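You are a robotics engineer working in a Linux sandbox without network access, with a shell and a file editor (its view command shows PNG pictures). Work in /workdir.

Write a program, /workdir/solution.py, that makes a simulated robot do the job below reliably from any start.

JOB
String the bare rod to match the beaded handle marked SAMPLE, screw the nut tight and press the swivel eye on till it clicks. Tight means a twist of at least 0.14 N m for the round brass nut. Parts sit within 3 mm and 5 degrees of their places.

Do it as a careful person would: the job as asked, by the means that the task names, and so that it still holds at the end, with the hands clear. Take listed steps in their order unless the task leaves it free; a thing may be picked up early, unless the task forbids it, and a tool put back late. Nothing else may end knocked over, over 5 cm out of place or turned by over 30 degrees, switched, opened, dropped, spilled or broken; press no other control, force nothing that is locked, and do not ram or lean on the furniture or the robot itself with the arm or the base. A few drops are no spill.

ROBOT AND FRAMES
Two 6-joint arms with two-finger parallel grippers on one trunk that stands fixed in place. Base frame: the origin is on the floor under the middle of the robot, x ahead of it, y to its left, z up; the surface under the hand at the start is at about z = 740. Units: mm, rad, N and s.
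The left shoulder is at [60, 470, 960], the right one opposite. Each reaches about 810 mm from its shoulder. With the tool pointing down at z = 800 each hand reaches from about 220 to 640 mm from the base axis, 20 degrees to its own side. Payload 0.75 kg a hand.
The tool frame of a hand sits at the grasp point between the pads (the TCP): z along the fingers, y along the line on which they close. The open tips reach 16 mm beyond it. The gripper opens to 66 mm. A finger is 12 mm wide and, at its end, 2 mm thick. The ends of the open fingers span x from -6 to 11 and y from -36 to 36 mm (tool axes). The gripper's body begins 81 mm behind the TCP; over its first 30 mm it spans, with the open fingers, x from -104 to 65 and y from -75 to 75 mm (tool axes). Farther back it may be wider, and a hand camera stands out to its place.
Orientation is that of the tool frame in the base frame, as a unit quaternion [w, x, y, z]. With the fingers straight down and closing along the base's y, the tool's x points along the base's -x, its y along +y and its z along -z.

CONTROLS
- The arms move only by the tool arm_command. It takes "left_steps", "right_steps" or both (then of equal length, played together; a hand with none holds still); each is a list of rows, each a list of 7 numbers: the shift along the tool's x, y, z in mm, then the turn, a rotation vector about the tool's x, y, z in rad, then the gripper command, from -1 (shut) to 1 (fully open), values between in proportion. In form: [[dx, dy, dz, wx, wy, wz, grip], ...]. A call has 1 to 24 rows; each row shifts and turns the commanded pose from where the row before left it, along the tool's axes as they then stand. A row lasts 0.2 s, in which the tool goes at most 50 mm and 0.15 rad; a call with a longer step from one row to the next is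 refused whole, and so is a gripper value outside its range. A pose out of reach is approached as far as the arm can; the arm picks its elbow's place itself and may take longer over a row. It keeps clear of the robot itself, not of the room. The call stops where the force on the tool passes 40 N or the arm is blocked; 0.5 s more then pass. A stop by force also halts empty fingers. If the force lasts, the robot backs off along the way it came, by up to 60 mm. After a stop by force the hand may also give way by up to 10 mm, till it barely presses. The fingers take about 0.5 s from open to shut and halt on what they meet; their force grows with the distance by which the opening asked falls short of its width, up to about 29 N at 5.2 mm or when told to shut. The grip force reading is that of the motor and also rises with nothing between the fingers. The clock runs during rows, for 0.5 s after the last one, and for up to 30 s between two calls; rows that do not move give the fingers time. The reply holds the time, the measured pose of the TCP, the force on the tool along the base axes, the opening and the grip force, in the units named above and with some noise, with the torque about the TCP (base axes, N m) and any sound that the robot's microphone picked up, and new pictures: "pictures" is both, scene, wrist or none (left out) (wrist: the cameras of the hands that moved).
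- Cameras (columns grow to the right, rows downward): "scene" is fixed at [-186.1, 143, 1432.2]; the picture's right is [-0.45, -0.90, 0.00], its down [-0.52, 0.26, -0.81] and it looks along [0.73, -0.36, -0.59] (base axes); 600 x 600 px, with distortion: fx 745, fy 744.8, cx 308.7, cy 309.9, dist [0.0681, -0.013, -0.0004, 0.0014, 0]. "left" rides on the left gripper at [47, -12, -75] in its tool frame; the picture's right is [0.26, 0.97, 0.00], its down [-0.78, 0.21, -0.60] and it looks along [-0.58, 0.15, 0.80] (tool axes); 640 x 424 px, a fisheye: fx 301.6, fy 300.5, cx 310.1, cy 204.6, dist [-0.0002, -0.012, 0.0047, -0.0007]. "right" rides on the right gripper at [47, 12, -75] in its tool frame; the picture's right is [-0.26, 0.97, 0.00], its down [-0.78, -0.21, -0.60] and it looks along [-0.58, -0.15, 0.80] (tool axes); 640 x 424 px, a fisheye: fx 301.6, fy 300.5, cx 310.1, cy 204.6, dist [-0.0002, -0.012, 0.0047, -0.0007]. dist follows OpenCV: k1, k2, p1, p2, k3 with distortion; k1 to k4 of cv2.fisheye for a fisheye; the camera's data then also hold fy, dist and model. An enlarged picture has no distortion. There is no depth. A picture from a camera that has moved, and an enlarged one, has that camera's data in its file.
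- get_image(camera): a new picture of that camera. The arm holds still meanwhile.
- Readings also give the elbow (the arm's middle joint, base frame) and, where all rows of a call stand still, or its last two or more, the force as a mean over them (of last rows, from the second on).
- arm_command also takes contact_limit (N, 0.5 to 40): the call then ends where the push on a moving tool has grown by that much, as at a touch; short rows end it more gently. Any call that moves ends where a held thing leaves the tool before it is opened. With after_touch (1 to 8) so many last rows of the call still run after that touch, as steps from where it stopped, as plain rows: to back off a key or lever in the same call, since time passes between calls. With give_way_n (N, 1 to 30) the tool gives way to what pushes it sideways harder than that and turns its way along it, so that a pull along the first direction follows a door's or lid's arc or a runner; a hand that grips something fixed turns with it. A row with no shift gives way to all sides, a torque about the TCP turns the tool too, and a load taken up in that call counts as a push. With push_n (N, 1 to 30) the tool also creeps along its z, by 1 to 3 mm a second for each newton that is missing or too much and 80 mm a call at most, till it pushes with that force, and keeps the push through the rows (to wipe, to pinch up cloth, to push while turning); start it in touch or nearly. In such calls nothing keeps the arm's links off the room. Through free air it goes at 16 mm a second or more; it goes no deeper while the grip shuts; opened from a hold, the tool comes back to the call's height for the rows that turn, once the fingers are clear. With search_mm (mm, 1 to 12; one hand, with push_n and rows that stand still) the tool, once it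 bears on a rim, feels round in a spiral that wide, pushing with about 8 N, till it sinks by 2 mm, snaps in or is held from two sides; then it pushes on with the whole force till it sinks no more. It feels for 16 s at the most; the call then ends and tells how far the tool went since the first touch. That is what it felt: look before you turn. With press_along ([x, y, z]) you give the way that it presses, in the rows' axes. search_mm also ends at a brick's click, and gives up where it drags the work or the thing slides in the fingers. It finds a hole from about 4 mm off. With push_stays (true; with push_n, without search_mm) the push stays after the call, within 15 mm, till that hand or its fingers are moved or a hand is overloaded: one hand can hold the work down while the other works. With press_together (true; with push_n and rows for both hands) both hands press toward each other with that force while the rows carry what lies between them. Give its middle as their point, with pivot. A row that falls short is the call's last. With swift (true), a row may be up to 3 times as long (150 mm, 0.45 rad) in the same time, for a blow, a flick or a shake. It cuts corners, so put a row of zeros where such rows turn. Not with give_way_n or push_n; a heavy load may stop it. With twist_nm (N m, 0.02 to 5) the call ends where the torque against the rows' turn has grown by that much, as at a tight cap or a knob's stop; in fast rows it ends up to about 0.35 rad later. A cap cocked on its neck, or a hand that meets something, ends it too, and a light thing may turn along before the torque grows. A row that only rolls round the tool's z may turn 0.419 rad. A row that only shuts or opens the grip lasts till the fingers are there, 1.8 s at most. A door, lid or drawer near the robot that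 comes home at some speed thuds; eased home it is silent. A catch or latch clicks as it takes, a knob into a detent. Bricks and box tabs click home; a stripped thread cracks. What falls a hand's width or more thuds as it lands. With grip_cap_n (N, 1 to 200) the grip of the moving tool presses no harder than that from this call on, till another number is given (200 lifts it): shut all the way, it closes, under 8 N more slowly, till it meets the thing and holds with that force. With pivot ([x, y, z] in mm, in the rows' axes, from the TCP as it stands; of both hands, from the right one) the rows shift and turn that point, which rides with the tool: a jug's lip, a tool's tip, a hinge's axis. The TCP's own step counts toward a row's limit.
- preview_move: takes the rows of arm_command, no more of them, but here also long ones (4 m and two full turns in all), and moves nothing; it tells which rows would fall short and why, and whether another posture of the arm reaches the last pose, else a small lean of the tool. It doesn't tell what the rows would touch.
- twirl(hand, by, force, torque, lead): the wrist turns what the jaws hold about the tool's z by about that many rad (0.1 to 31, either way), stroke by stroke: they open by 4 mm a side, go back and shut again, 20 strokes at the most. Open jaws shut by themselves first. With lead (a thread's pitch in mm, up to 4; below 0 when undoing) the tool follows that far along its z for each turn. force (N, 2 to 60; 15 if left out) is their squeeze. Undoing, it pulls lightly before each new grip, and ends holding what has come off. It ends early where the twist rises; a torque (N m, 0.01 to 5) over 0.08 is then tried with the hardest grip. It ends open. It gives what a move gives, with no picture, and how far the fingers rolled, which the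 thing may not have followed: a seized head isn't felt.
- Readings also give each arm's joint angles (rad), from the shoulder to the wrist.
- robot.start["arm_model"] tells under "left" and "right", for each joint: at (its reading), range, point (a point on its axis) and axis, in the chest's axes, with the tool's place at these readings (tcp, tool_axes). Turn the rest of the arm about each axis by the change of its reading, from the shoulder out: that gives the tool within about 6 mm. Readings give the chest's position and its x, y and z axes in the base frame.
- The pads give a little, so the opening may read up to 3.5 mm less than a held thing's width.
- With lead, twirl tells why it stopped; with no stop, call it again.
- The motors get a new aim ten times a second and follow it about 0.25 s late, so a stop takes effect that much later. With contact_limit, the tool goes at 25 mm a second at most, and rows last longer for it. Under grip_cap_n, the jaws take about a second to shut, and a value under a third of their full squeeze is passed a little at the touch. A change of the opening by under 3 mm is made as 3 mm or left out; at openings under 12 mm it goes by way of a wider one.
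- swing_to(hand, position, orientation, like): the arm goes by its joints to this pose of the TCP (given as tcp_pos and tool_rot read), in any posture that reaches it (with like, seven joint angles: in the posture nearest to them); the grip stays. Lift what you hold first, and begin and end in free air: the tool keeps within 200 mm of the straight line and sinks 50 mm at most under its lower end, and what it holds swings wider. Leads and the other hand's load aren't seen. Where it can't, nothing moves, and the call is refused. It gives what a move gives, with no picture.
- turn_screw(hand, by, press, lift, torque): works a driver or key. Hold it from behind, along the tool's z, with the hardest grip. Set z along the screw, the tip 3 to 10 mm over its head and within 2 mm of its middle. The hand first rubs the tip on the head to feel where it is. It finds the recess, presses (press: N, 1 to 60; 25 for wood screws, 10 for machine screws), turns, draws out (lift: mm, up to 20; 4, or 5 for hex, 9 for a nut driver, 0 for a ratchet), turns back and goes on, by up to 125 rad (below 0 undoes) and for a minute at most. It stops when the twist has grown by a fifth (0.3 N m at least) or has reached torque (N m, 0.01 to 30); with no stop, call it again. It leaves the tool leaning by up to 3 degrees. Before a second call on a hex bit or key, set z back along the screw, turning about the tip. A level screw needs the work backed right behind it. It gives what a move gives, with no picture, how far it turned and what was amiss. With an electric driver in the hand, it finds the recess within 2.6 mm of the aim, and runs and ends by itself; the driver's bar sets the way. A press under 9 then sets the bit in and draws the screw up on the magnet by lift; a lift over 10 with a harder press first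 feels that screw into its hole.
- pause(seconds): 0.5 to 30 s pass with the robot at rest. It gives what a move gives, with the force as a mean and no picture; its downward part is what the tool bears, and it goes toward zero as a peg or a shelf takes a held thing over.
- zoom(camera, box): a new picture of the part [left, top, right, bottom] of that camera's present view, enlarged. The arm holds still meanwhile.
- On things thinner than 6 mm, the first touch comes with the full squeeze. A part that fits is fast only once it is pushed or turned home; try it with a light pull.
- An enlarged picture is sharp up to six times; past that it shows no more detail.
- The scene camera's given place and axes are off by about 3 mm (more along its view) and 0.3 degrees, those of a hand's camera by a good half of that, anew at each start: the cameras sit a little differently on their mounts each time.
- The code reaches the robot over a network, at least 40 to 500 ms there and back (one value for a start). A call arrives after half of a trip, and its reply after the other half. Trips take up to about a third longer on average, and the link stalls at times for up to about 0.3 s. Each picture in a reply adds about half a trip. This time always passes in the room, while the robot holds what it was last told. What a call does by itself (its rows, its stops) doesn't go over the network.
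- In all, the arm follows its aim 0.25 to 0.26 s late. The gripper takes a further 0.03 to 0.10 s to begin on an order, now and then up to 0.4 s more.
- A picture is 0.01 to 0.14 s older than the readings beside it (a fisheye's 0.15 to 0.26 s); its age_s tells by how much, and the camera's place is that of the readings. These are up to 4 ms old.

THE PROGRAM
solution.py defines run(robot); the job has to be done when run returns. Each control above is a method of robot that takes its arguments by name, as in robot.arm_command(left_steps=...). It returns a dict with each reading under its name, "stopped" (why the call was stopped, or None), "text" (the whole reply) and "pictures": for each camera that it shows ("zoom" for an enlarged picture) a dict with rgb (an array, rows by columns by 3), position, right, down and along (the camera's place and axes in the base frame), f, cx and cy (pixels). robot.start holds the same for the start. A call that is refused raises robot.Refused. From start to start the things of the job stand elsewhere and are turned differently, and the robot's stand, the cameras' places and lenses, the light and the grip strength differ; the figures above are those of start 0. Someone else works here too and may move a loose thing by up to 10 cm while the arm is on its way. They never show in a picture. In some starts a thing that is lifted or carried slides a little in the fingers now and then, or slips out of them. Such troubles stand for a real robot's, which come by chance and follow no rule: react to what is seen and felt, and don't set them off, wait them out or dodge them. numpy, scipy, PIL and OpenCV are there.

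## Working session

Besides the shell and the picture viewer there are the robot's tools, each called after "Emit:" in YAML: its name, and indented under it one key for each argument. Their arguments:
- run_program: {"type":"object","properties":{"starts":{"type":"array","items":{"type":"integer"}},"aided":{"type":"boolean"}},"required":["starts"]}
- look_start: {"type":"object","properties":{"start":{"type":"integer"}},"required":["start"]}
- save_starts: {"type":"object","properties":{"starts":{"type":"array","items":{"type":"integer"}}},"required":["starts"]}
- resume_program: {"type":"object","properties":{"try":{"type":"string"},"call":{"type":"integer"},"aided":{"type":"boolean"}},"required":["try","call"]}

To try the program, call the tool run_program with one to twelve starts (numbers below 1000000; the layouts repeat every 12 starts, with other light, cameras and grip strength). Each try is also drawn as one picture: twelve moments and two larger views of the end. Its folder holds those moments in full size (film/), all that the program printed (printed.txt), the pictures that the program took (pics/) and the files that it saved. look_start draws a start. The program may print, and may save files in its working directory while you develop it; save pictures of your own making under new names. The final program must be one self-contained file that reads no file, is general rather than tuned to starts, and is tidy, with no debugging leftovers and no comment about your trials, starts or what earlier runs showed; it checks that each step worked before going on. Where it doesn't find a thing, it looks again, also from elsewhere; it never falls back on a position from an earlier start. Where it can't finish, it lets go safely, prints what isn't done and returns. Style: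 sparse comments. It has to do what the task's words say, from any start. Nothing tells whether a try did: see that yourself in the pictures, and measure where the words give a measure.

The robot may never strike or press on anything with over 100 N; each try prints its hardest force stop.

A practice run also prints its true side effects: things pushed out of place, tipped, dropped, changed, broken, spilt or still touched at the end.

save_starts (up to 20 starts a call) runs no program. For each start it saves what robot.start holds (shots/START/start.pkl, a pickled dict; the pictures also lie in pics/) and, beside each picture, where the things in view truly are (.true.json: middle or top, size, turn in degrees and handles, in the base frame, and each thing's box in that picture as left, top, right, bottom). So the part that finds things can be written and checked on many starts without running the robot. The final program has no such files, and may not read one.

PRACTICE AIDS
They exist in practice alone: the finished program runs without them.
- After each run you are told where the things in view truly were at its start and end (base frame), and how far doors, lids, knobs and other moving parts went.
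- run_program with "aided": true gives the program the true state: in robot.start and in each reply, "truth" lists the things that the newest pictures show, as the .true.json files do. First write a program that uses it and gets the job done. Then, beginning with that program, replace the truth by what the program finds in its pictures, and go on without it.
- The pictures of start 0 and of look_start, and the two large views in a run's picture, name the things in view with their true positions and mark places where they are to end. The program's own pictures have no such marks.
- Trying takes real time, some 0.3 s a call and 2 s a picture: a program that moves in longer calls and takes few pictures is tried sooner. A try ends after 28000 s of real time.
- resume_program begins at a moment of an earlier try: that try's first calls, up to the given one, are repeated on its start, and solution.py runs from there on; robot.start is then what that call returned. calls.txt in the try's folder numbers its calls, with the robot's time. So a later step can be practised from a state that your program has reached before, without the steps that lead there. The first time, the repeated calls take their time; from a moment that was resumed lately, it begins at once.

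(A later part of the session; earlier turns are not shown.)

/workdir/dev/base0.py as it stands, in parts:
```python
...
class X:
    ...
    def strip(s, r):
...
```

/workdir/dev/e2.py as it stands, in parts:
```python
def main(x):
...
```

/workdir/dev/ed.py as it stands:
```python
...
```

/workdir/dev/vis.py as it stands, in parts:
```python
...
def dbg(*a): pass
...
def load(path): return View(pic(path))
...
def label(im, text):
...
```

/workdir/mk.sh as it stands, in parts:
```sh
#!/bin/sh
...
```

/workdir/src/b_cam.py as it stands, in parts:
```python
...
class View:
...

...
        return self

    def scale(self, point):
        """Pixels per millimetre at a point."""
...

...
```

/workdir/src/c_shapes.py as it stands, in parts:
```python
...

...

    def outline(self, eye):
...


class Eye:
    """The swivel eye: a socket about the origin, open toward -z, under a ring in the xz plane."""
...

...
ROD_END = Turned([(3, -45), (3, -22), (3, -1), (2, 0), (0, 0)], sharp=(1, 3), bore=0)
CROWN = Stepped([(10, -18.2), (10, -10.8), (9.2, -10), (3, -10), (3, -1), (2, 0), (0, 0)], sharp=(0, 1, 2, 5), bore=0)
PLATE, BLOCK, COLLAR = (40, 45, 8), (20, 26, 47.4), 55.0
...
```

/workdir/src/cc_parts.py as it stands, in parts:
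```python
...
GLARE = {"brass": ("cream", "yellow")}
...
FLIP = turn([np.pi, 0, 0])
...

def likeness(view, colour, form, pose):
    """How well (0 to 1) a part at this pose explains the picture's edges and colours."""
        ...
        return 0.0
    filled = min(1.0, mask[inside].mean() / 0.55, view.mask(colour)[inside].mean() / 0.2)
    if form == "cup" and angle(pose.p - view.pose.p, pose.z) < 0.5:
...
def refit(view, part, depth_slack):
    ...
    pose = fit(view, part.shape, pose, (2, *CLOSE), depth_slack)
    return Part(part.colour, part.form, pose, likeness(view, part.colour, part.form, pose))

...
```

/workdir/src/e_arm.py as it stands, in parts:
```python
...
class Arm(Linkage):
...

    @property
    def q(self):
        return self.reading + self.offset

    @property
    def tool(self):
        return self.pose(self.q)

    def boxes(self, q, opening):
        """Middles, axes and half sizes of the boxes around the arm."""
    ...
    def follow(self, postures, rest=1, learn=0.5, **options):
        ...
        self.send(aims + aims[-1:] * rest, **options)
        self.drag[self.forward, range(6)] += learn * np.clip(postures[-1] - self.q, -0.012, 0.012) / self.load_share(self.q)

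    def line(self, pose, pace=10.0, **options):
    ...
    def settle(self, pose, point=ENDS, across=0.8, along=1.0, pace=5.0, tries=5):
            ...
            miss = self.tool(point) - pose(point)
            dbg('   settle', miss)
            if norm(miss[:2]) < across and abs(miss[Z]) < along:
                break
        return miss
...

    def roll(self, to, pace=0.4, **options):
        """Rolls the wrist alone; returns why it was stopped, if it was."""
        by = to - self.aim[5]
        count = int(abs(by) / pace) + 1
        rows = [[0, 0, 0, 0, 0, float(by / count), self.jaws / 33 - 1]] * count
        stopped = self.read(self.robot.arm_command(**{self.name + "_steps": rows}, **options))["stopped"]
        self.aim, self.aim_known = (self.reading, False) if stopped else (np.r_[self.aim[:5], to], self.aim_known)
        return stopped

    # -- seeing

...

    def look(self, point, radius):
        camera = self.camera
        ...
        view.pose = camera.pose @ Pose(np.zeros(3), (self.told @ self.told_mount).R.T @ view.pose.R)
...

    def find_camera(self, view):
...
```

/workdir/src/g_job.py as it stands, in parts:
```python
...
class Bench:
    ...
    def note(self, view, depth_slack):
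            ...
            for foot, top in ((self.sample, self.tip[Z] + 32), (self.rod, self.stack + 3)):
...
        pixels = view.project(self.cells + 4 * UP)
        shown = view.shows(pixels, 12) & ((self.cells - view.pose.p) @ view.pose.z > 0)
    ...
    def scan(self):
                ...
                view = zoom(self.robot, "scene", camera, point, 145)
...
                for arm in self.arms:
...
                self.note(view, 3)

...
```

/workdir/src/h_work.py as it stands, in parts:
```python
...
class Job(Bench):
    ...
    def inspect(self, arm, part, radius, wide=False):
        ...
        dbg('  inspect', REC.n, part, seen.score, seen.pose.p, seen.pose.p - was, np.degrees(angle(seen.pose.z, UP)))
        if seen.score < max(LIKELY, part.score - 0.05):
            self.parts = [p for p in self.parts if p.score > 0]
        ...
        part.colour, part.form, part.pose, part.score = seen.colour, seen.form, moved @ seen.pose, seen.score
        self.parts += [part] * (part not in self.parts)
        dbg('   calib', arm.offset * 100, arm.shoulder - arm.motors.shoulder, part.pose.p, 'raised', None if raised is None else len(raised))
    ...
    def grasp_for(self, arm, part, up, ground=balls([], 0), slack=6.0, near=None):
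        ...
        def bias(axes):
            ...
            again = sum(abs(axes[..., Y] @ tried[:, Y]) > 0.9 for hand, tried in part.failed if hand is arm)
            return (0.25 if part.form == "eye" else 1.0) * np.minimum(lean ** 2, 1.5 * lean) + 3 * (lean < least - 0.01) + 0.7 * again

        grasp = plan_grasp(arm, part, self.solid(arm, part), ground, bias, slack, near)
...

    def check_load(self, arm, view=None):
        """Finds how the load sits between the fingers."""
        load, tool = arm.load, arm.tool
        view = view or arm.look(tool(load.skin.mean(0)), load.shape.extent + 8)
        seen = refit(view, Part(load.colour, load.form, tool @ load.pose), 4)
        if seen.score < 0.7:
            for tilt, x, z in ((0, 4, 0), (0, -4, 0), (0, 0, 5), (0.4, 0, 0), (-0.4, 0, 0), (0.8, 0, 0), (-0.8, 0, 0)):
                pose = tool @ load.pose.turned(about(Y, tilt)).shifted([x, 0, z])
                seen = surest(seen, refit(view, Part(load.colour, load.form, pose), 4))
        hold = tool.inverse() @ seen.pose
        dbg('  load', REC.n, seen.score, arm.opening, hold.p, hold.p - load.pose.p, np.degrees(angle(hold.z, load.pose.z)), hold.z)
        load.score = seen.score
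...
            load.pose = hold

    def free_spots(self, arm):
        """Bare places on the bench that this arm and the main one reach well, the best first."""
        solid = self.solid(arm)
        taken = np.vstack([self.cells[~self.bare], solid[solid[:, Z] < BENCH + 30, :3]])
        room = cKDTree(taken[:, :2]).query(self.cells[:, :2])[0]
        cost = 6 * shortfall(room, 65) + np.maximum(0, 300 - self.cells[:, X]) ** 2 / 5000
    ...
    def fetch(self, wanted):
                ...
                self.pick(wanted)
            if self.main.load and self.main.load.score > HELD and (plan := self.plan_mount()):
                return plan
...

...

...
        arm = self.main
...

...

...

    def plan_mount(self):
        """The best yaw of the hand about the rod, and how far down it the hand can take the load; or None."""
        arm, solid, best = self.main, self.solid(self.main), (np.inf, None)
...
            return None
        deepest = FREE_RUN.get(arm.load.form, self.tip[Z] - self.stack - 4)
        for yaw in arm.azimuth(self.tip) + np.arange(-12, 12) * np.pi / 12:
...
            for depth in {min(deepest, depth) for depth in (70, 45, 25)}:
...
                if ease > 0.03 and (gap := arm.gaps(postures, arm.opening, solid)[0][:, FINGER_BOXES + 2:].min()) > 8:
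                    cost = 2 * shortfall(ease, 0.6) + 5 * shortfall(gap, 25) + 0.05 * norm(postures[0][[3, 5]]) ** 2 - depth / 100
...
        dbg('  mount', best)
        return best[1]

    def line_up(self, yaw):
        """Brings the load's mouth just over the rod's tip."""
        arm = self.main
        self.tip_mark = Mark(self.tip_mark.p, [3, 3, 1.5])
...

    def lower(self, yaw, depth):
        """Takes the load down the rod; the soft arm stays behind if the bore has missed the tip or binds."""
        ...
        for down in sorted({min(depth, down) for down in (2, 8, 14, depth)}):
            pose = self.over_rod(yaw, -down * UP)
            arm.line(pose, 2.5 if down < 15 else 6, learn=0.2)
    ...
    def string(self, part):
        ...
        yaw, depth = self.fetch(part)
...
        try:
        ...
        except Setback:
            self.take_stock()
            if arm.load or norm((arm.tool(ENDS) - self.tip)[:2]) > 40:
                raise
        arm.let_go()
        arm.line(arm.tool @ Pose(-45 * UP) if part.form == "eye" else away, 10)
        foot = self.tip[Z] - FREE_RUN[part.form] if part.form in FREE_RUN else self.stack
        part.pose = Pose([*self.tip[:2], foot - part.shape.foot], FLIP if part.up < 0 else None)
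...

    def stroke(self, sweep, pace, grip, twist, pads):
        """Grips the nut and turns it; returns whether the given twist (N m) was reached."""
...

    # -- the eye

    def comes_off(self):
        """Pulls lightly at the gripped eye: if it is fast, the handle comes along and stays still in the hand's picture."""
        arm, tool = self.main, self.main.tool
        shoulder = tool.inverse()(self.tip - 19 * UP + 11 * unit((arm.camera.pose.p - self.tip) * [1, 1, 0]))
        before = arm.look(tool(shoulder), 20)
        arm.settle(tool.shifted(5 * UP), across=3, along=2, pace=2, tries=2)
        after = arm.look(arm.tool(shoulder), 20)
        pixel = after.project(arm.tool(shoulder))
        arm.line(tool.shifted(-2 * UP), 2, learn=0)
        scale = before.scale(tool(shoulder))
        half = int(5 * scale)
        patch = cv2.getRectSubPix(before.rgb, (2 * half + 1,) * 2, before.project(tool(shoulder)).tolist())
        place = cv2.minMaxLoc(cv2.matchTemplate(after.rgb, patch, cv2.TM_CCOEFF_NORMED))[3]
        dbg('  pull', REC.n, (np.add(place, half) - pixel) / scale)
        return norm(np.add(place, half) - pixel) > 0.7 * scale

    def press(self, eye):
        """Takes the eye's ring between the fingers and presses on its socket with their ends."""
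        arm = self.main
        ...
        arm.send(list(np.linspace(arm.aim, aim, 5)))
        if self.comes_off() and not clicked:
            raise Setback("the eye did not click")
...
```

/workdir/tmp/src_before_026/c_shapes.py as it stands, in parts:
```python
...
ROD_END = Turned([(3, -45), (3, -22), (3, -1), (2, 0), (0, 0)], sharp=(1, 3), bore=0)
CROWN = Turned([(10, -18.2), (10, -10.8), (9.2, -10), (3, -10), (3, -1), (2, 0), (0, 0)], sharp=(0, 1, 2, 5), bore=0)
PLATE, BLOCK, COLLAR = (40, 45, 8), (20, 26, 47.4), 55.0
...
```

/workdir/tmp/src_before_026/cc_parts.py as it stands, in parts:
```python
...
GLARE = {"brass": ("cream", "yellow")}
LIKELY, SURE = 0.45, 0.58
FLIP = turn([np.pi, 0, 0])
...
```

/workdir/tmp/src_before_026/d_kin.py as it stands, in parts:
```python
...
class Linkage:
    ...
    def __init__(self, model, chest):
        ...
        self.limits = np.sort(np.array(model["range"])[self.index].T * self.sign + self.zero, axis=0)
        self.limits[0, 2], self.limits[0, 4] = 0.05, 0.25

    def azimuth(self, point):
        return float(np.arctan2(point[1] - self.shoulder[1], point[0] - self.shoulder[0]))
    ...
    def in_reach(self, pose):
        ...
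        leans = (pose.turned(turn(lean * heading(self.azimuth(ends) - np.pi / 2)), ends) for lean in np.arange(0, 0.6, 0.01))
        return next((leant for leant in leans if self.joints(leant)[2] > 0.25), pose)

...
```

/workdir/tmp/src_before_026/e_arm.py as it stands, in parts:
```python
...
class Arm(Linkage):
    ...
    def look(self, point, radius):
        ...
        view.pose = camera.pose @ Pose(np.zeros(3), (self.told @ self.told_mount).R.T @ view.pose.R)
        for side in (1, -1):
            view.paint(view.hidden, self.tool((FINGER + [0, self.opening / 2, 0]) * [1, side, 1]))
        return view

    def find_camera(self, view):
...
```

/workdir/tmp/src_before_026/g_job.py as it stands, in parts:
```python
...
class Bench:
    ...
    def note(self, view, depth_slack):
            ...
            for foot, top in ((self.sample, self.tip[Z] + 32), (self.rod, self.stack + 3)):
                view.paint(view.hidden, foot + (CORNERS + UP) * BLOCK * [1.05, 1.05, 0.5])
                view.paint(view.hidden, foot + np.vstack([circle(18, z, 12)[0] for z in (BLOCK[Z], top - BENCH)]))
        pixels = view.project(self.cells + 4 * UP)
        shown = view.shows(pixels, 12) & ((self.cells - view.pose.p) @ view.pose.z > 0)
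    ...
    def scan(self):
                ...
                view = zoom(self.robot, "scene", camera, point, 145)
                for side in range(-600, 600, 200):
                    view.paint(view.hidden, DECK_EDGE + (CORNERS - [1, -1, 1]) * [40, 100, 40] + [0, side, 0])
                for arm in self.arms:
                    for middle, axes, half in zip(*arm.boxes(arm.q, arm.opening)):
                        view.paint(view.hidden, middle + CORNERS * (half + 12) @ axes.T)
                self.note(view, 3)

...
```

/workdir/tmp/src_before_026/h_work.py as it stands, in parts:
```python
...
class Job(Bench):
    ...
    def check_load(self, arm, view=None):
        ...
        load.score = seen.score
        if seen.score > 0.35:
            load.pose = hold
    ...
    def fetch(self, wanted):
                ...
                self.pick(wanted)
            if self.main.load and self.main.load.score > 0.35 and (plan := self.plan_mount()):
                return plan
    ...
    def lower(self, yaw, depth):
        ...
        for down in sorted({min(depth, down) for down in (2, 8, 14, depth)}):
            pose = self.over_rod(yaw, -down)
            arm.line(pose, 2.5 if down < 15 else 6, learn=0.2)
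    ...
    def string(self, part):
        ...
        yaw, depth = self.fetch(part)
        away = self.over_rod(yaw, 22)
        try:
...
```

```bash
cd /workdir && cp -r src tmp/src_before_026 && python3 - <<'E'
import re
def sub(f, a, b, n=1):
    s=open(f).read(); assert s.count(a)>=1, (f,a); assert n!=1 or s.count(a)==1, (f,a,s.count(a)); open(f,'w').write(s.replace(a,b))
open('dev/ed.py','w').write('''def sub(f, a, b, n=1):
    f='/workdir/src/'+f; s=open(f).read(); assert s.count(a)==n, (f,a,s.count(a)); open(f,'w').write(s.replace(a,b))
def swap(f, first, upto, new):
    f='/workdir/src/'+f; s=open(f).read(); i=s.index(first); j=s.index(upto,i+1); open(f,'w').write(s[:i]+new+s[j:])
''')
exec(open('dev/ed.py').read())
sub('c_shapes.py','class Eye:','''class Stepped(Turned):
    """A turned part that may hide some of its own edges."""

    def outline(self, eye):
        points, tangents, outer = super().outline(eye)
        walk = points[:, None] + unit(eye - points)[:, None] * np.arange(1, 24)[:, None]
        wall = np.interp(walk[..., Z], self.profile[:, 1], self.profile[:, 0], left=0, right=0)
        seen = (np.hypot(walk[..., X], walk[..., Y]) > wall - 0.2).all(1)
        return points[seen], tangents[seen], outer[seen]


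class Eye:''')
sub('c_shapes.py','CROWN = Turned(','CROWN = Stepped(')
sub('e_arm.py','''        for side in (1, -1):
            view.paint(view.hidden, self.tool((FINGER + [0, self.opening / 2, 0]) * [1, side, 1]))
        return view
''','''        return view.hiding(self.fingers)
''')
sub('e_arm.py','''    def look(self, point, radius):''','''    @property
    def fingers(self):
        return [self.tool((FINGER + [0, self.opening / 2, 0]) * [1, side, 1]) for side in (1, -1)]

    @property
    def burden(self):
        return [(self.tool @ self.load.pose)(1.04 * body) for body in self.load.shape.bodies]

    def look(self, point, radius):''')
sub('b_cam.py','''    def scale(self, point):''','''    def hiding(self, bodies):
        """Leaves what these convex bodies cover out of account."""
        for body in bodies:
            self.paint(self.hidden, body)
        return self

    def scale(self, point):''')
sub('g_job.py','''                view.paint(view.hidden, foot + (CORNERS + UP) * BLOCK * [1.05, 1.05, 0.5])
                view.paint(view.hidden, foot + np.vstack([circle(18, z, 12)[0] for z in (BLOCK[Z], top - BENCH)]))
''','''                post = np.vstack([circle(18, z, 12)[0] for z in (BLOCK[Z], top - BENCH)])
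                view.hiding([foot + post, foot + (CORNERS + UP) * BLOCK * [1.05, 1.05, 0.5]])
''')
sub('g_job.py','''                for side in range(-600, 600, 200):
                    view.paint(view.hidden, DECK_EDGE + (CORNERS - [1, -1, 1]) * [40, 100, 40] + [0, side, 0])
                for arm in self.arms:
                    for middle, axes, half in zip(*arm.boxes(arm.q, arm.opening)):
                        view.paint(view.hidden, middle + CORNERS * (half + 12) @ axes.T)
''','''                view.hiding(DECK_EDGE + (CORNERS - [1, -1, 1]) * [40, 100, 40] + [0, side, 0] for side in range(-600, 600, 200))
                for arm in self.arms:
                    view.hiding(middle + CORNERS * (half + 12) @ axes.T for middle, axes, half in zip(*arm.boxes(arm.q, arm.opening)))
''')
swap('h_work.py','    def over_rod(self','    def lower(self','''    def over_rod(self, yaw, place):
        """The tool's pose that has the load's mouth at a place, given from the rod's tip in the mouth's axes."""
        return Pose(self.tip, about(Z, yaw)) @ Pose(place) @ self.main.load.mouth.inverse()

    def lookout(self, height):
        """A place for over_rod, just so far aside that the camera sees the tip past the hand; and how freely it does (mm)."""
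        arm = self.main
        view, mouth = arm.camera.hiding(arm.fingers + arm.burden), arm.tool @ arm.load.mouth
        clear = cv2.distanceTransform(1 - view.hidden, cv2.DIST_L2, 3)

        def freedom(place):
            return sample(clear, view.project(mouth([-place, -place - 12 * UP]))).min() / view.scale(mouth(-place))

        places = [aside * heading(way * np.pi / 4) + height * UP for aside in range(0, 32, 2) for way in range(8)]
        best = max(places, key=lambda place: min(freedom(place), 6.5) - 0.05 * norm(place[:2]))
        return best, freedom(best)

    def plan_mount(self):
        """The best yaw of the hand about the rod, and how far down it the hand can take the load; or None."""
        arm, solid, best = self.main, self.solid(self.main), (np.inf, None)
        places, freedom = zip(self.lookout(22), self.lookout(12))
        dbg('  lookout', *places, *freedom)
        if min(freedom) < 4.5 or len(arm.load.failed) > 1 or abs(arm.load.pose.z[Y]) > 0.15:
            return None
        deepest = FREE_RUN.get(arm.load.form, self.tip[Z] - self.stack - 4)
        for yaw in arm.azimuth(self.tip) + np.arange(-12, 12) * np.pi / 12:
            again = sum(np.cos(yaw - tried) > 0.9 for tried in arm.load.failed)
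            for depth in {min(deepest, depth) for depth in (70, 45, 25)}:
                postures = [arm.joints(self.over_rod(yaw, place)) for place in (*places, 22 * UP, -depth * UP)]
                ease = min(arm.ease(postures).min(), 2 * min(q[2] - 0.2 for q in postures))
                if ease > 0.03 and (gap := arm.gaps(postures, arm.opening, solid)[0][:, FINGER_BOXES + 2:].min()) > 8:
                    cost = 2 * shortfall(ease, 0.6) + 5 * shortfall(gap, 25) + 0.05 * norm(postures[0][[3, 5]]) ** 2 - depth / 100
                    best = min(best, (cost + again, (yaw, depth)))
        dbg('  mount', best)
        return best[1]

    def line_up(self, yaw):
        """Brings the load's mouth just over the rod's tip."""
        arm = self.main
        self.tip_mark = Mark(self.tip_mark.p, [3, 3, 1.5])
        for height, spread in ((22, 6), (12, 2)):
            pose = self.over_rod(yaw, self.lookout(height)[0])
            self.go(arm, pose) if height > 20 else arm.line(pose, 6)
            view = arm.look((self.tip + arm.tool(arm.load.pose.p)) / 2, arm.load.shape.extent + 18)
            self.check_load(arm, view)
            if arm.load.score < HELD:
                raise Setback(f"the {arm.load} is not seen in the hand")
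            self.find_tip(view.hiding(arm.burden), spread)
        arm.line(self.over_rod(yaw, 8 * UP), 5, rest=0)
        arm.settle(self.over_rod(yaw, 3 * UP), arm.load.mouth.p, along=2, pace=3)

''')
sub('h_work.py','self.over_rod(yaw, -down)','self.over_rod(yaw, -down * UP)')
sub('h_work.py','away = self.over_rod(yaw, 22)','away = self.over_rod(yaw, 22 * UP)')
sub('h_work.py','if seen.score > 0.35:','if seen.score > HELD:')
sub('h_work.py','self.main.load.score > 0.35','self.main.load.score > HELD')
sub('cc_parts.py','LIKELY, SURE = 0.45, 0.58','HELD, LIKELY, SURE = 0.33, 0.45, 0.58')
E
grep -n "SETBACK" runs/024_start{1,3}/trace.txt | head -4; python3 -c "
exec(open('dev/vis.py').read())
for s in (0,1,3,4,8,11): print(s, saves(f'runs/024_start{s}'))"; grep -h "  load" runs/024_start*/trace.txt | awk '{print $3}' | sort -n | head -20 | tr '\n' ' '; grep -n -B12 -m1 SETBACK runs/024_start3/trace.txt | cut -c1-220
```

```text
runs/024_start1/trace.txt:195:SETBACK 193 the red bead is not where it was
runs/024_start1/trace.txt:202:SETBACK 202 the red bead is not where it was
runs/024_start1/trace.txt:209:SETBACK 211 the red bead is not where it was
runs/024_start1/trace.txt:508:SETBACK 539 the fingers missed the nut
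0 [64, 89, 117, 121, 152, 177, 206, 232, 258, 286, 318, 344, 371, 487, 552, 557, 611, 635]
1 [76, 103, 130, 156, 187, 193, 202, 211, 265, 315, 347, 373, 400, 433, 461, 539, 649, 668, 671, 674, 677, 680, 683, 686, 689]
3 [50, 53, 56, 59, 62, 65, 68, 71]
4 [91, 124, 173, 202, 234, 236, 271, 393, 424, 475, 479, 533, 563, 590, 620, 656, 669, 708]
8 [94, 121, 150, 179, 205, 231, 270, 272, 276, 280, 287, 293, 299, 305, 311]
11 [64, 94, 120, 135, 171, 198, 223, 253, 281, 296, 324, 352, 380, 407, 472, 501, 527]
0.37 0.37 0.37 0.37 0.38 0.38 0.38 0.38 0.54 0.55 0.62 0.62 0.65 0.68 0.68 0.69 0.69 0.71 0.71 0.72 38-  inspect 39 brass cup 0.72 [302.32  -2.87 749.78] [0.46 0.58 0.16] 50.21
39-   calib [-0.64 -0.36  0.06  4.21  0.4   2.3 ] [-5.03 -2.54  0.42] [301.87  -2.9  749.87] raised 251
40-  grasp right 1.77 40.0 [ 1.12  0.89  1.43 -0.19  0.48  1.38] lean 0.36 0.0
41-  inspect 41 brass cup 0.82 [301.77  -3.24 749.42] [-0.1  -0.34 -0.45] 50.24
42-   calib [-0.65 -0.36  0.08  4.22  0.4   2.21] [-5.02 -2.53  0.44] [301.8   -3.29 749.41] raised 118
43-   settle [-0.18 -1.22 -0.83]
44-   settle [ 0.69 -0.22  0.38]
45-  closed 45 22.4
46-  load 47 0.93 22.4 [ 4.16 -0.22 13.2 ] [ 0.29 -0.22 -0.17] 0.96 [ 0.57  0.   -0.82]
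47-  mount (np.float64(-0.5695747587354245), (np.float64(-1.187001474775915), 70))
48-  load 49 0.37 22.4 [ 4.09  0.24 13.06] [-0.07  0.46 -0.14] 0.23 [ 0.57  0.   -0.82]
49-  tip 49 0.04 [ 452.73 -162.52  973.02] [-4.51  6.87  0.88] [-0.  0.  1.]
50:SETBACK 50 the rod's tip is not seen
```

```bash
cd /workdir && cat > tmp/t30.py <<'E'
exec(open('tmp/t29.py').read().split("if __name__")[0])
ims=[]
for s,n0,n in ((3,50,49),(1,689,688)):
    job,v=view_at(f'runs/024_start{s}',n0,n); arm=job.main
    if s==1: job.top=CROWN
    print(s,arm.load.pose.p,arm.load.pose.z,job.lookout(22),job.lookout(12),job.plan_mount(), (arm.tool@arm.load.mouth).inverse()(job.tip))
    v.hiding(arm.burden)
    im=overlay(v,[(job.top,Pose(job.tip)),(arm.load.shape,arm.tool@arm.load.pose)],400)
    ims.append(label(im,f'{s}:{n}'))
    p=arm.tool@arm.load.pose; v.hidden[:]=0; v.hiding(arm.fingers)
    print(support(v,arm.load.shape,p), likeness(v,'brass',arm.load.form,p))
    ins=silhouette(v,arm.load.shape,p)>0; print({c:round(v.mask(c)[ins].mean(),2) for c in set(n for n,_ in PALETTE)})
for s,n0,ns in ((0,611,(602,604)),(11,501,(492,494))):
    for n in ns:
        job,v=view_at(f'runs/024_start{s}',n0,n); print(s,n,locate(v,CROWN,Pose(job.tip),6,6)[1])
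mosaic(ims,2)
E
python3 tmp/t30.py
```

```text
3 [ 4.09  0.24 13.06] [ 0.57  0.   -0.82] (array([ 19.8, -19.8,  22. ]), np.float32(6.4834976)) (array([-20.,   0.,  12.]), np.float32(6.180713)) (np.float64(-1.187001474775915), 70) [ -0.42  21.18 -21.06]
0.932767307228053 0.3718789235838381
{'red': np.float64(0.0), 'board': np.float64(0.0), 'brown': np.float64(0.0), 'yellow': np.float64(0.04), 'brass': np.float64(0.07), 'wood': np.float64(0.04), 'teal': np.float64(0.0), 'black': np.float64(0.0), 'pink': np.float64(0.0), 'cream': np.float64(0.7), 'bench': np.float64(0.05)}
1 [ 2.79 -0.27 10.64] [ 0.87 -0.    0.49] (array([-4.24,  4.24, 22.  ]), np.float32(5.021252)) (array([ 5.66,  5.66, 12.  ]), np.float32(3.7692766)) None [ -0.34   8.89 -18.82]
0.9149079091064101 0.9147077834245056
{'red': np.float64(0.0), 'board': np.float64(0.0), 'brown': np.float64(0.0), 'yellow': np.float64(0.06), 'brass': np.float64(0.68), 'wood': np.float64(0.06), 'teal': np.float64(0.0), 'black': np.float64(0.0), 'pink': np.float64(0.0), 'cream': np.float64(0.06), 'bench': np.float64(0.0)}
0 602 0.6501041091388208
0 604 0.69768862544404
11 492 0.7591820329281862
11 494 0.726200456145897
```

View /workdir/tmp/a.png

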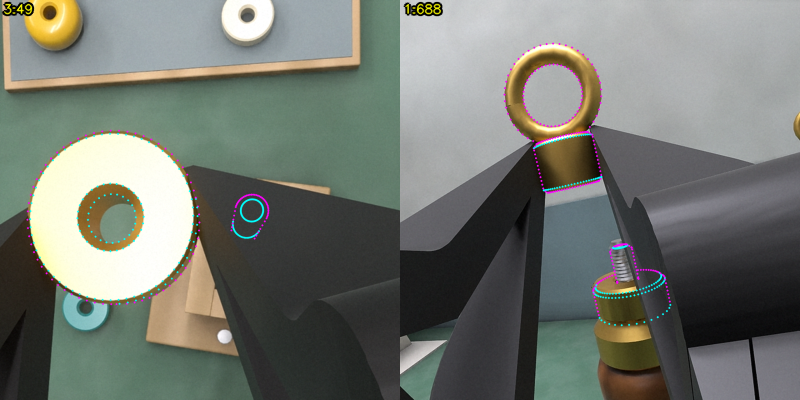

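```bash
cd /workdir && python3 - <<'E'
exec(open('dev/ed.py').read())
sub('cc_parts.py','def likeness(view, colour, form, pose):','def likeness(view, colour, form, pose, known=False):')
sub('cc_parts.py','view.mask(colour)[inside].mean() / 0.2)','view.mask(colour)[inside].mean() / 0.2 + 0.7 * known)')
sub('cc_parts.py','likeness(view, part.colour, part.form, pose))','likeness(view, part.colour, part.form, pose, part.score > SURE))')
sub('h_work.py','min(freedom) < 4.5','min(freedom) < 3.3')
swap('h_work.py','    def check_load(self','    def free_spots','''    def check_load(self, arm, view=None):
        """Finds how the load sits between the fingers."""
        load, tool = arm.load, arm.tool
        view = view or arm.look(tool(load.skin.mean(0)), load.shape.extent + 8)
        square = load.pose.turned(swing(load.pose.z, load.pose.z * [1, 0, 1]))
        guesses = [square, load.pose] + [square.shifted(by) for by in ((4, 0, 0), (-4, 0, 0), (0, 0, 5))]
        guesses += [square.turned(about(Y, tilt)) for tilt in (0.4, -0.4, 0.8, -0.8)]
        guesses += [square.turned(about(X, tilt)) for tilt in (0.3, -0.3)]
        seen = Part(load.colour, load.form, tool @ load.pose)
        for guess in guesses:
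            seen = surest(seen, refit(view, Part(load.colour, load.form, tool @ guess, 1.0), 4))
            if seen.score > 0.75:
                break
        hold = tool.inverse() @ seen.pose
        dbg('  load', REC.n, seen.score, arm.opening, hold.p, hold.p - load.pose.p, np.degrees(angle(hold.z, load.pose.z)), hold.z)
        load.score = seen.score
        if seen.score > HELD:
            load.pose = hold

''')
sub('cc_parts.py','HELD, LIKELY, SURE = 0.33, 0.45, 0.58','HELD, LIKELY, SURE = 0.4, 0.45, 0.58')
# blocked moves
sub('e_arm.py','''        self.drag[self.forward, range(6)] += learn * np.clip(postures[-1] - self.q, -0.012, 0.012) / self.load_share(self.q)
''','''        if not self.borne:
            self.drag[self.forward, range(6)] += learn * np.clip(postures[-1] - self.q, -0.012, 0.012) / self.load_share(self.q)
''')
sub('e_arm.py','''            if norm(miss[:2]) < across and abs(miss[Z]) < along:
''','''            if norm(miss[:2]) < across and abs(miss[Z]) < along or self.borne and miss[Z] > 0:
''')
sub('e_arm.py',"dbg('   settle', miss)","dbg('   settle', miss, self.force)")
sub('e_arm.py','''    def boxes(self, q, opening):''','''    @property
    def borne(self):
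        """Whether the hand rests on something."""
        return self.force[Z] > 11

    def boxes(self, q, opening):''')
swap('e_arm.py','    def roll(self','    # -- seeing','''    def roll(self, to, pace=0.4, **options):
        """Rolls the wrist alone; returns why it was stopped, if it was."""
        by = to - self.aim[5]
        count = int(abs(by) / pace) + 1
        rows = [[0, 0, 0, 0, 0, step, self.jaws / 33 - 1] for step in [float(by / count)] * count + [0]]
        stopped = self.read(self.robot.arm_command(**{self.name + "_steps": rows}, **options))["stopped"]
        self.aim, self.aim_known = (self.reading, False) if stopped else (np.r_[self.aim[:5], to], self.aim_known)
        return stopped

''')
sub('d_kin.py','self.joints(leant)[2] > 0.25','self.joints(leant)[2] > 0.4')
sub('d_kin.py','''        self.limits[0, 2], self.limits[0, 4] = 0.05, 0.25
''','''        self.limits[0, 2], self.limits[0, 4] = 0.05, 0.25
        self.limits[:, 5] += 0.12, -0.12
''')
E
grep -n "stroke\|SETBACK\|settle" runs/024_start11/trace.txt | sed -n '/stroke/,$p' | head -40 | cut -c1-260; grep -n -A25 "SETBACK 236" runs/024_start4/trace.txt | cut -c1-200 | head -5; grep -h SETBACK runs/024_start{0,4,8,11}/trace.txt
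```

```text
437:  stroke 416 0.08 None 5.38 18.8 [-0.13 -0.25 -2.65] [ 0.07 -0.1   0.02]
438:   settle [-0.95 -0.74 -1.04]
439:   settle [ 0.78 -0.58  1.64]
440:   settle [ 0.15 -0.87  1.47]
441:   settle [-0.53  0.37  0.82]
442:  stroke 424 0.08 None 5.38 19.5 [ 0.26  0.64 -0.14] [-0.07  0.22  0.04]
443:  stroke 428 0.08 None 5.38 18.8 [-0.21  1.3  -0.65] [-0.04  0.03  0.01]
444:   settle [ 0.72  1.   -0.86]
445:   settle [-0.27  0.4  -1.32]
446:   settle [-0.83  0.13 -0.25]
447:  stroke 435 0.08 None 5.38 19.5 [-0.98 -0.68 -0.43] [-0.08 -0.03  0.03]
448:   settle [-0.31  0.57  0.42]
449:  stroke 440 0.08 None 5.38 18.8 [ 0.77  0.47 -1.3 ] [-0.12  0.23  0.05]
450:   settle [ 0.11  0.17 -0.15]
451:  stroke 445 0.08 None 5.38 19.5 [-0.4  -0.86 -0.47] [ 0.11 -0.08  0.02]
452:   settle [-0.41 -0.84 -0.05]
453:  stroke 450 0.08 None 5.38 18.8 [ 0.84  0.06 -1.56] [-0.06  0.25  0.01]
454:   settle [-0.72 -0.39  0.56]
456:  stroke 455 0.08 stopped in row 5 (right hand): the torque grew by the amount asked; the commanded pose is now the measured one 1.29 19.0 [-1.42 -0.22  0.56] [-0.09  0.    0.01]
457:   settle [ 3.16  0.65 -1.84]
458:   settle [ 1.79  0.94 -2.41]
459:   settle [ 0.43  0.28 -1.  ]
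461:  stroke 463 0.23 stopped in row 21 (right hand): the torque grew by the amount asked; the commanded pose is now the measured one 0.72 18.2 [-1.43  1.14 -0.81] [ 0.04 -0.14 -0.03]
462:   settle [1.79 0.82 2.91]
463:   settle [-0.03  0.31  0.85]
465:  stroke 470 0.2 stopped in row 4 (right hand): the torque grew by the amount asked; the commanded pose is now the measured one 0.09 18.2 [-0.67  0.4   0.91] [ 0.07 -0.11 -0.01]
478:   settle [-1.15 -1.07 -0.56]
479:   settle [-1.65 -0.04 -0.24]
480:   settle [-0.24 -0.07 -0.47]
490:   settle [-0.14 -0.15  1.31]
496:   settle [ 0.53 -0.55 -2.14]
497:   settle [ 0.24 -0.31 -0.52]
508:   settle [-0.86 -1.72 -3.11]
509:   settle [-0.93 -1.18 -2.37]
236:SETBACK 236 the red bead is not where it was
237-  note 239 red bead [ 682. -278.  753.] 0.70; brass eye [ 616. -164.  748.] 0.31;
238-== fetch red bead [ 681.85 -278.07  753.07] 0.7 call 239 t 509.5
239-  grasp right 1.31 43.6 [ 0.21  1.22  0.78  0.38  0.76 -0.8 ] lean 0.49 0.22
240-  note 241 red bead [ 679. -279.  754.] 0.84;
SETBACK 121 the black bead is not where it was
SETBACK 487 the nut does not come tight
SETBACK 557 there is no room to take the brass eye
SETBACK 236 the red bead is not where it was
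SETBACK 479 the brown bead is not where it was
SETBACK 620 the fingers missed the nut
SETBACK 656 the fingers missed the nut
SETBACK 669 the fingers missed the nut
SETBACK 708 the fingers missed the nut
SETBACK 272 the black bead can't be reached
SETBACK 276 the black bead can't be reached
SETBACK 280 the black bead can't be reached
SETBACK 287 there is no room to take the black bead
SETBACK 293 there is no room to take the black bead
SETBACK 299 there is no room to take the black bead
SETBACK 305 there is no room to take the black bead
SETBACK 311 there is no room to take the black bead
SETBACK 135 the right arm was stopped: stopped in row 3 (right hand): the force on the tool passed its limit at 43 N (the readings are from after the stop); the commanded pose is now the measured one
SETBACK 281 the black bead did not go onto the rod
```

```bash
cd /workdir && grep -B18 "SETBACK 135" runs/024_start11/trace.txt | cut -c1-170; grep -B14 "SETBACK 281" runs/024_start11/trace.txt | cut -c1-170;  grep -B8 "SETBACK 557" runs/024_start0/trace.txt | cut -c1-170; grep -h "  inspect" runs/024_start*/trace.txt | awk '{print $3,$4,$5}' | sort | awk '{k=$1" "$2; n[k]++; s[k]+=$3; if($3>0.3&&(!(k in m)||$3<m[k]))m[k]=$3} END{for(k in n)print k,n[k],s[k]/n[k],m[k]}'
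```

```text
  spot 120 cream spacer 0.74 0.93 [-1.03  0.53 -0.31] [ 0. -0.  1.]
  note 122 black bead [ 549. -342.  744.] 0.92; teal spacer [ 592. -262.  740.] 0.67; black bead [ 476. -320.  746.] 0.65; cream spacer [ 535. -265.  742.] 0.62; yellow b
== fetch black bead [ 475.63 -319.83  746.43] 0.65 call 122 t 251.6
  grasp right 1.45 43.6 [0.11 0.86 1.59 0.71 0.8  1.08] lean 0.49 0.0
  note 124 cream spacer [ 536. -266.  744.] 0.72; black bead [ 477. -320.  750.] 0.61;
  inspect 124 black bead 0.63 [ 477.39 -319.91  749.96] [ 1.76 -0.09  3.53] 39.76
   calib [ 1.56  0.72  0.3  -4.55  1.37 -1.53] [0.86 3.36 1.73] [ 477.39 -319.92  749.96] raised 116
  grasp right 1.53 43.6 [0.11 0.8  1.74 0.98 0.6  0.09] lean 0.54 0.0
  inspect 126 black bead 0.6 [ 477.27 -320.46  750.36] [-0.12 -0.54  0.4 ] 37.67
   calib [ 1.56  0.72  0.3  -4.55  1.37 -1.53] [0.86 3.36 1.73] [ 477.27 -320.46  750.36] raised 200
  grasp right 0.96 43.6 [0.09 0.82 1.7  0.94 0.68 0.14] lean 0.56 0.0
  inspect 129 black bead 0.67 [ 476.65 -320.66  751.43] [-0.62 -0.21  1.07] 37.15
   calib [ 1.56  0.72  0.29 -4.55  1.37 -1.53] [0.86 3.36 1.72] [ 476.66 -320.65  751.43] raised 133
   settle [-0.26 -1.   -0.12]
   settle [-0.08 -0.77  4.95]
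   settle [ 0.36 -0.65  4.69]
   settle [ 0.72 -0.71  4.79]
  # 135 arm_command stopped in row 3 (right hand): the force on the tool passed its limit at 43 N (the readings are from after the stop); the commanded pose is now the me
SETBACK 135 the right arm was stopped: stopped in row 3 (right hand): the force on the tool passed its limit at 43 N (the readings are from after the stop); the commanded
  closed 268 25.8
  load 270 0.82 25.8 [5.82 0.24 9.94] [ 2.98  0.24 -2.23] 1.18 [-0.06 -0.   -1.  ]
  mount (np.float64(-0.6648099736500683), (np.float64(0.45809889042333585), 70))
  load 272 0.87 25.8 [ 5.37  0.5  10.  ] [-0.45  0.27  0.06] 0.34 [-0.06 -0.01 -1.  ]
  tip 272 0.81 [ 462.05 -268.55  972.06] [0.31 0.46 0.95] [ 0. -0.  1.]
   calib [ 1.71  0.39  0.03 -4.78  2.19 -0.95] [2.09 3.92 0.22] [ 462.14 -268.58  971.57] [ 462.18 -268.57  971.58]
  load 274 0.85 25.8 [ 5.7   0.34 10.1 ] [ 0.33 -0.17  0.1 ] 0.3 [-0.06 -0.01 -1.  ]
  tip 274 0.78 [ 462.11 -268.75  971.89] [-0.07 -0.18  0.31] [ 0. -0.  1.]
   calib [ 1.71  0.39  0.04 -4.78  2.18 -0.95] [2.11 3.94 0.23] [ 462.15 -268.65  971.66] [ 462.18 -268.74  971.67]
   settle [-0.34  1.24 -4.88]
   settle [-1.52  0.32 -0.36]
   settle [-0.45 -0.39  0.07]
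  down 279 2 [ 1.43 -0.06  3.92] [9.3 4.4 2. ]
  down 280 8 [4.72 1.25 7.31] [ 0.2 -0.9 13.8]
SETBACK 281 the black bead did not go onto the rod
  stroke 550 0.2 stopped in row 13 (right hand): the torque grew by the amount asked; the commanded pose is now the measured one 0.46 18.2 [-0.54  2.05  0.69] [-0.02 -0.2
== fetch brass eye [566.03  67.98 752.34] 0.76 call 552 t 898.6
  grasp right 3.95 32.1 [0.81 1.4  0.55 0.09 0.34 0.06] lean 0.85 0.0
  grasp left 1.77 32.1 [-0.66  1.24  0.71 -0.03  0.81 -1.49] lean 0.38 0.0
  note 557 brass eye [568.  69. 748.] 0.84;
  inspect 557 brass eye 0.84 [568.26  68.6  748.16] [ 2.22  0.62 -4.17] 103.16
   calib [-0.54  0.09 -0.49  1.14  0.4   3.97] [ 3.24 -0.31 -1.27] [568.26  68.6  748.16] raised 0
  grasp right
SETBACK 557 there is no room to take the brass eye
brass eye 13 0.824615 0.73
brown bead 31 0.816129 0.68
brass nut 12 0.748333 0.61
cream spacer 33 0.837879 0.65
brass cup 36 0.820833 0.59
black bead 37 0.727027 0.6
teal spacer 36 0.818056 0.64
red bead 22 0.746364 0.31
```

```bash
cd /workdir && python3 - <<'E'
exec(open('dev/ed.py').read())
swap('h_work.py','        if seen.score < max(LIKELY, part.score - 0.05):','        self.parts += [part] * (part not in','''        if seen.score < LIKELY:
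            self.parts = [p for p in self.parts if p.score > 0]
            self.lost = was
            raise Setback(f"the {name} is not where it was")
        raised = raised_ground(view, seen)
        if not part.mark or part.mark[0] is not arm or norm(seen.pose.p - was) > 10:
            lying = seen.pose.p + (BENCH - seen.skin[:, Z].min()) * UP
            part.mark = arm, Mark(lying, [20, 20, 20 if raised is None else 0.7 if seen.flat else 1.2])
        mark, trust = part.mark[1], np.interp(seen.score, (0.58, 0.78), (0.25, 1))
        if seen.score > SURE:
            arm.sight(mark, seen.pose.p, norm(seen.pose.p - view.pose.p) / 150 / trust)
        if seen.score > 0.65 and seen.flat:
            arm.plumb(seen.axis, 0.02)
        moved = arm.calibrate()
        pose, ray = moved @ seen.pose, moved.R @ unit(seen.pose.p - view.pose.p)
        part.colour, part.form, part.score = seen.colour, seen.form, seen.score
        part.pose = pose.shifted((1 - trust) * np.clip((mark.p - pose.p) @ ray, -4, 4) * ray)
''')
sub('h_work.py','arm.settle(self.over_rod(yaw, 3 * UP)','arm.settle(self.over_rod(yaw, 4 * UP)')
sub('h_work.py','''            return (0.25 if part.form == "eye" else 1.0) * np.minimum(lean ** 2, 1.5 * lean) + 3 * (lean < least - 0.01) + 0.7 * again
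''','''            cost = np.minimum(lean ** 2, 1.5 * lean)
            if part.form == "eye":
                cost = 0.25 * cost + 0.7 * (axes[..., X] @ down < 0) * (arm is self.main)
            return cost + 3 * (lean < least - 0.01) + 0.7 * again
''')
sub('h_work.py','''            self.take_stock()
            if arm.load or norm((arm.tool(ENDS) - self.tip)[:2]) > 40:
                raise
''','''            self.take_stock()
            if arm.load:
                arm.load.failed.append(yaw)
            if arm.load or norm((arm.tool(ENDS) - self.tip)[:2]) > 40:
                raise
''')
sub('h_work.py','len(arm.load.failed) > 1','len(arm.load.failed) > 2')
swap('h_work.py','    def stroke(self','    # -- the eye','''    def grip_nut(self, roll, pads):
        arm = self.main
        for _ in range(4):
            arm.take_aim()
            if abs(arm.aim[5] - roll) > 0.2:
                arm.roll(roll)
            pose = arm.upright(self.tip - 16.5 * UP, roll + arm.offset[5], pads)
            if norm(arm.tool(pads) - pose(pads)) > 1.5:
                arm.settle(pose, pads, across=1.0, along=1.3, pace=3)
            arm.set_jaws(0.0)
            dbg('  grip', REC.n, arm.opening, arm.tool(pads) - pose(pads), arm.force)
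            if arm.holds(SHAPES["nut"]) and abs((arm.tool(pads) - pose(pads))[Z]) < 2.6:
                return
            arm.set_jaws(34.0)
        raise Setback("the fingers missed the nut")

    def stroke(self, twist, slow=True):
        """Grips the nut and turns it; returns whether the given twist (N m) was reached."""
        arm = self.main
        sweep, pace, pads = (0.45, 0.04, (3, 0, 16)) if slow else (2.65, 0.4, (1.2, 0, 16))
        self.grip_nut(-sweep, pads)
        stopped = arm.roll(sweep, pace, twist_nm=twist)
        dbg('  stroke', REC.n, twist, (stopped or '')[:70], arm.q[5] + sweep, arm.opening, arm.tool(pads) - self.tip, arm.moment)
        reached = stopped and "torque" in stopped and arm.holds(SHAPES["nut"])
        arm.set_jaws(34.0)
        return reached

    def find_nut(self, nut):
        """Looks at the nut from just above the rod; returns how far it has yet to go down."""
        arm = self.main
        self.go(arm, arm.upright(self.tip + 14 * UP, 0))
        if not self.spot(arm.look(nut.pose.p, 30), nut):
            raise Setback("the nut is not seen on the rod")
        self.tip[:2] = nut.pose.p[:2]
        return nut.pose.p[Z] - (self.tip[Z] - 14.5)

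    def tighten(self, nut):
        self.main.jaws = 36.0
        self.find_nut(nut)
        self.main.line(self.main.upright(self.tip - 12 * UP, 0, (0, 0, 16)), 5)
        for _ in range(14):
            if self.stroke(0.1, slow=False):
                self.stroke(0.23)
                if any(self.stroke(twist) for twist in (0.2, 0.18, 0.16)):
                    break
        else:
            raise Setback("the nut does not come tight")
        self.lift_clear(self.main)
        nut.pose.p[Z] = self.tip[Z] - 13.5
        if self.find_nut(nut) > 3:
            raise Setback("the nut has not gone down")
        self.stack, self.top = self.tip[Z] - 10, CROWN

''')
swap('h_work.py','    def comes_off(self','    def press(self','''    def comes_off(self, eye):
        """Pulls lightly at the gripped eye: if it is fast, the nut comes along and keeps its distance."""
        arm, tool, gaps = self.main, self.main.tool, []
        pair = [(eye.shape, eye.pose), (CROWN, Pose([*eye.pose.p[:2], self.tip[Z]]))]
        for lift in (0, 5):
            if lift:
                arm.settle(tool.shifted(lift * UP), across=3, along=2, pace=2, tries=2)
            moved = arm.tool @ tool.inverse()
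            view = arm.look(moved(self.tip - 5 * UP), 24)
            socket, nut = (locate(view, shape, moved @ pose, 5, 1)[0].p for shape, pose in pair)
            gaps.append(norm(view.project(socket) - view.project(nut - 15 * UP)) / view.scale(nut))
        arm.line(tool.shifted(-2 * UP), 2, learn=0)
        dbg('  pull', REC.n, gaps)
        return gaps[1] - gaps[0] > 0.9

''')
sub('h_work.py','if self.comes_off() and not clicked:','if self.comes_off(eye) and not clicked:')
E
cat > tmp/t31.py <<'E'
exec(open('tmp/t29.py').read().split("if __name__")[0])
ims=[]
for s,n0,ns in ((0,611,(630,632)),(11,501,(521,524))):
    for n in ns:
        job,v=view_at(f'runs/024_start{s}',n0,n); arm=job.main
        e=arm.tool(ENDS)-6.5*UP; R=about(Z,np.arctan2(arm.tool.R[1,0],arm.tool.R[0,0]))
        a,sa=locate(v,SHAPES['eye'],Pose(e,R),5,1); b,sb=locate(v,CROWN,Pose(e+1.5*UP),5,1)
        print(s,n,sa,sb,a.p-e,b.p-e,norm(v.project(a.p)-v.project(b.p-15*UP))/v.scale(b.p))
        ims.append(overlay(v,[(SHAPES['eye'],a),(CROWN,b)],300))
mosaic(ims,4)
E
python3 tmp/t31.py
```

```text
0 630 0.6717875940051832 0.5263289795206402 [-0.55 -0.23 -0.8 ] [-0.57 -0.3   0.32] 5.378289552493743
0 632 0.5972568907823816 0.3836924773210756 [-1.48 -1.21 -1.29] [-1.26 -1.42  0.07] 5.07369322763916
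11 521 0.37123280995801583 0.5516402368127971 [-2.78 -0.7  -1.34] [-0.08  0.44  0.98] 2.1337425585922176
11 524 0.35098558991269685 0.396537768333804 [-3.62 -1.77 -1.77] [0.06 1.22 1.3 ] 0.4943287327769118
```

View /workdir/tmp/a.png

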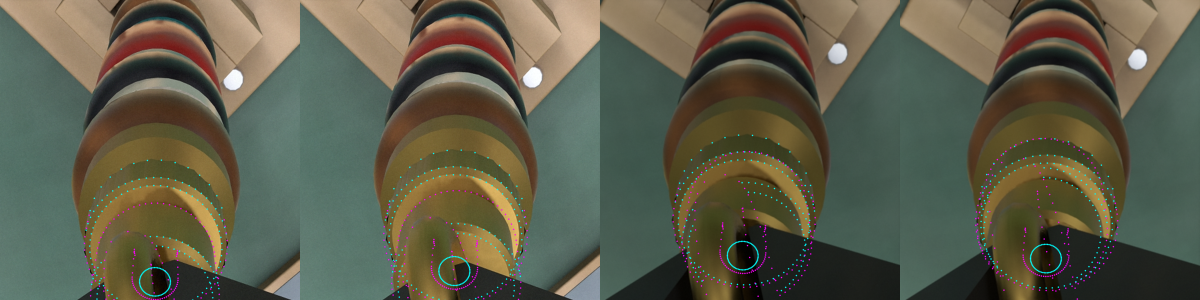

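```bash
cd /workdir && cat > tmp/t31.py <<'E'
exec(open('tmp/t29.py').read().split("if __name__")[0])
def shrink(before, after, pixel, half):
    patch = cv2.getRectSubPix(before.rgb, (2*half, half), pixel.tolist())
    def match(k):
        return cv2.matchTemplate(cv2.resize(after.rgb, None, fx=k, fy=k), patch, cv2.TM_CCOEFF_NORMED).max()
    ks=np.arange(0.98,1.08,0.005); print(np.array([match(k*before.f[0]/after.f[0]) for k in ks])*100)
    return max(ks,key=lambda k:match(k*before.f[0]/after.f[0]))
for s,n0,ns in ((0,611,(630,632)),(11,501,(521,524))):
    (j,a),(j2,b)=(view_at(f'runs/024_start{s}',n0,n) for n in ns)
    p=j.tip-24*UP+8*unit((a.pose.p-j.tip)*[1,1,0])
    print(a.f,b.f,a.size,j2.main.tool.p-j.main.tool.p,(shrink(a,b,a.project(p),int(15*a.scale(p)))-1)*norm(p-a.pose.p))
E
python3 tmp/t31.py
```

```text
[89.59 90.59 91.59 92.61 93.37 94.62 95.63 96.52 97.29 97.95 98.24 98.13 97.73 97.07 96.16 95.21 94.14 93.09 91.99 90.89 89.82]
[1779.5 1779.5] [1779.5 1779.5] [640 640] [-0.44  0.08  3.57] 4.0353733656897415
[89.19 90.5  91.79 93.   94.03 95.31 96.39 97.27 98.05 98.53 98.53 98.18 97.59 96.71 95.75 94.72 93.6  92.42 91.2  90.01 88.79]
[1709.4 1709.4] [1709.4 1709.4] [640 640] [-0.81 -1.15  2.61] 3.225630756824212
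```

```bash
cd /workdir && python3 - <<'E'
exec(open('dev/ed.py').read())
swap('h_work.py','    def comes_off(self','    def press(self','''    def comes_off(self):
        """Pulls lightly at the gripped eye: if it is fast, the handle comes along and keeps its size in the picture."""
        arm = self.main
        arm.set_jaws(0.0)
        tool, cup = arm.tool, self.tip - 24 * UP + 8 * unit((arm.camera.pose.p - self.tip) * [1, 1, 0])
        before = arm.look(cup, 22)
        arm.settle(tool.shifted(4.5 * UP), across=3, along=1.5, pace=2, tries=3)
        after = arm.look(cup, 22)
        dbg('  lift', arm.tool.p - tool.p, arm.force)
        arm.line(tool.shifted(-2 * UP), 2, learn=0)
        size = int(15 * before.scale(cup))
        patch = cv2.getRectSubPix(before.rgb, (2 * size, size), before.project(cup).tolist())
        came, stayed = (cv2.matchTemplate(cv2.resize(after.rgb, None, fx=k, fy=k), patch, cv2.TM_CCOEFF_NORMED).max()
                        for k in (before.f[X] / after.f[X], before.scale(cup) / after.scale(cup)))
        dbg('  pull', REC.n, 100 * came, 100 * stayed)
        return stayed > came

''')
sub('h_work.py','if self.comes_off(eye) and not clicked:','if self.comes_off() and not clicked:')
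E
./mk.sh
cat > st.py <<'E'
"""usage: st.py RUN: short report per try"""
import sys,glob,re
for d in sorted(glob.glob(f'/workdir/runs/{int(sys.argv[1]):03d}_start*'),key=lambda d:int(d.split('start')[-1])):
    t=open(d+'/trace.txt').read(); s=int(d.split('start')[-1])
    print('==',s,f'(L{s%12})',t.strip().split('\n')[-1],'| strokes',t.count('  stroke'),'puts',t.count('  put '),'pull',re.findall(r'  pull \d+ (.*)',t),'heard',sorted(set(re.findall(r'heard: ([a-z ]+)',t))),open(d+'/printed.txt').read().strip()[:200])
    for l in t.split('\n'):
        if l.startswith(('SETBACK','Traceback')) or 'REFUSED' in l: print('   ',l[:150])
E
```

```text
(no output)
```

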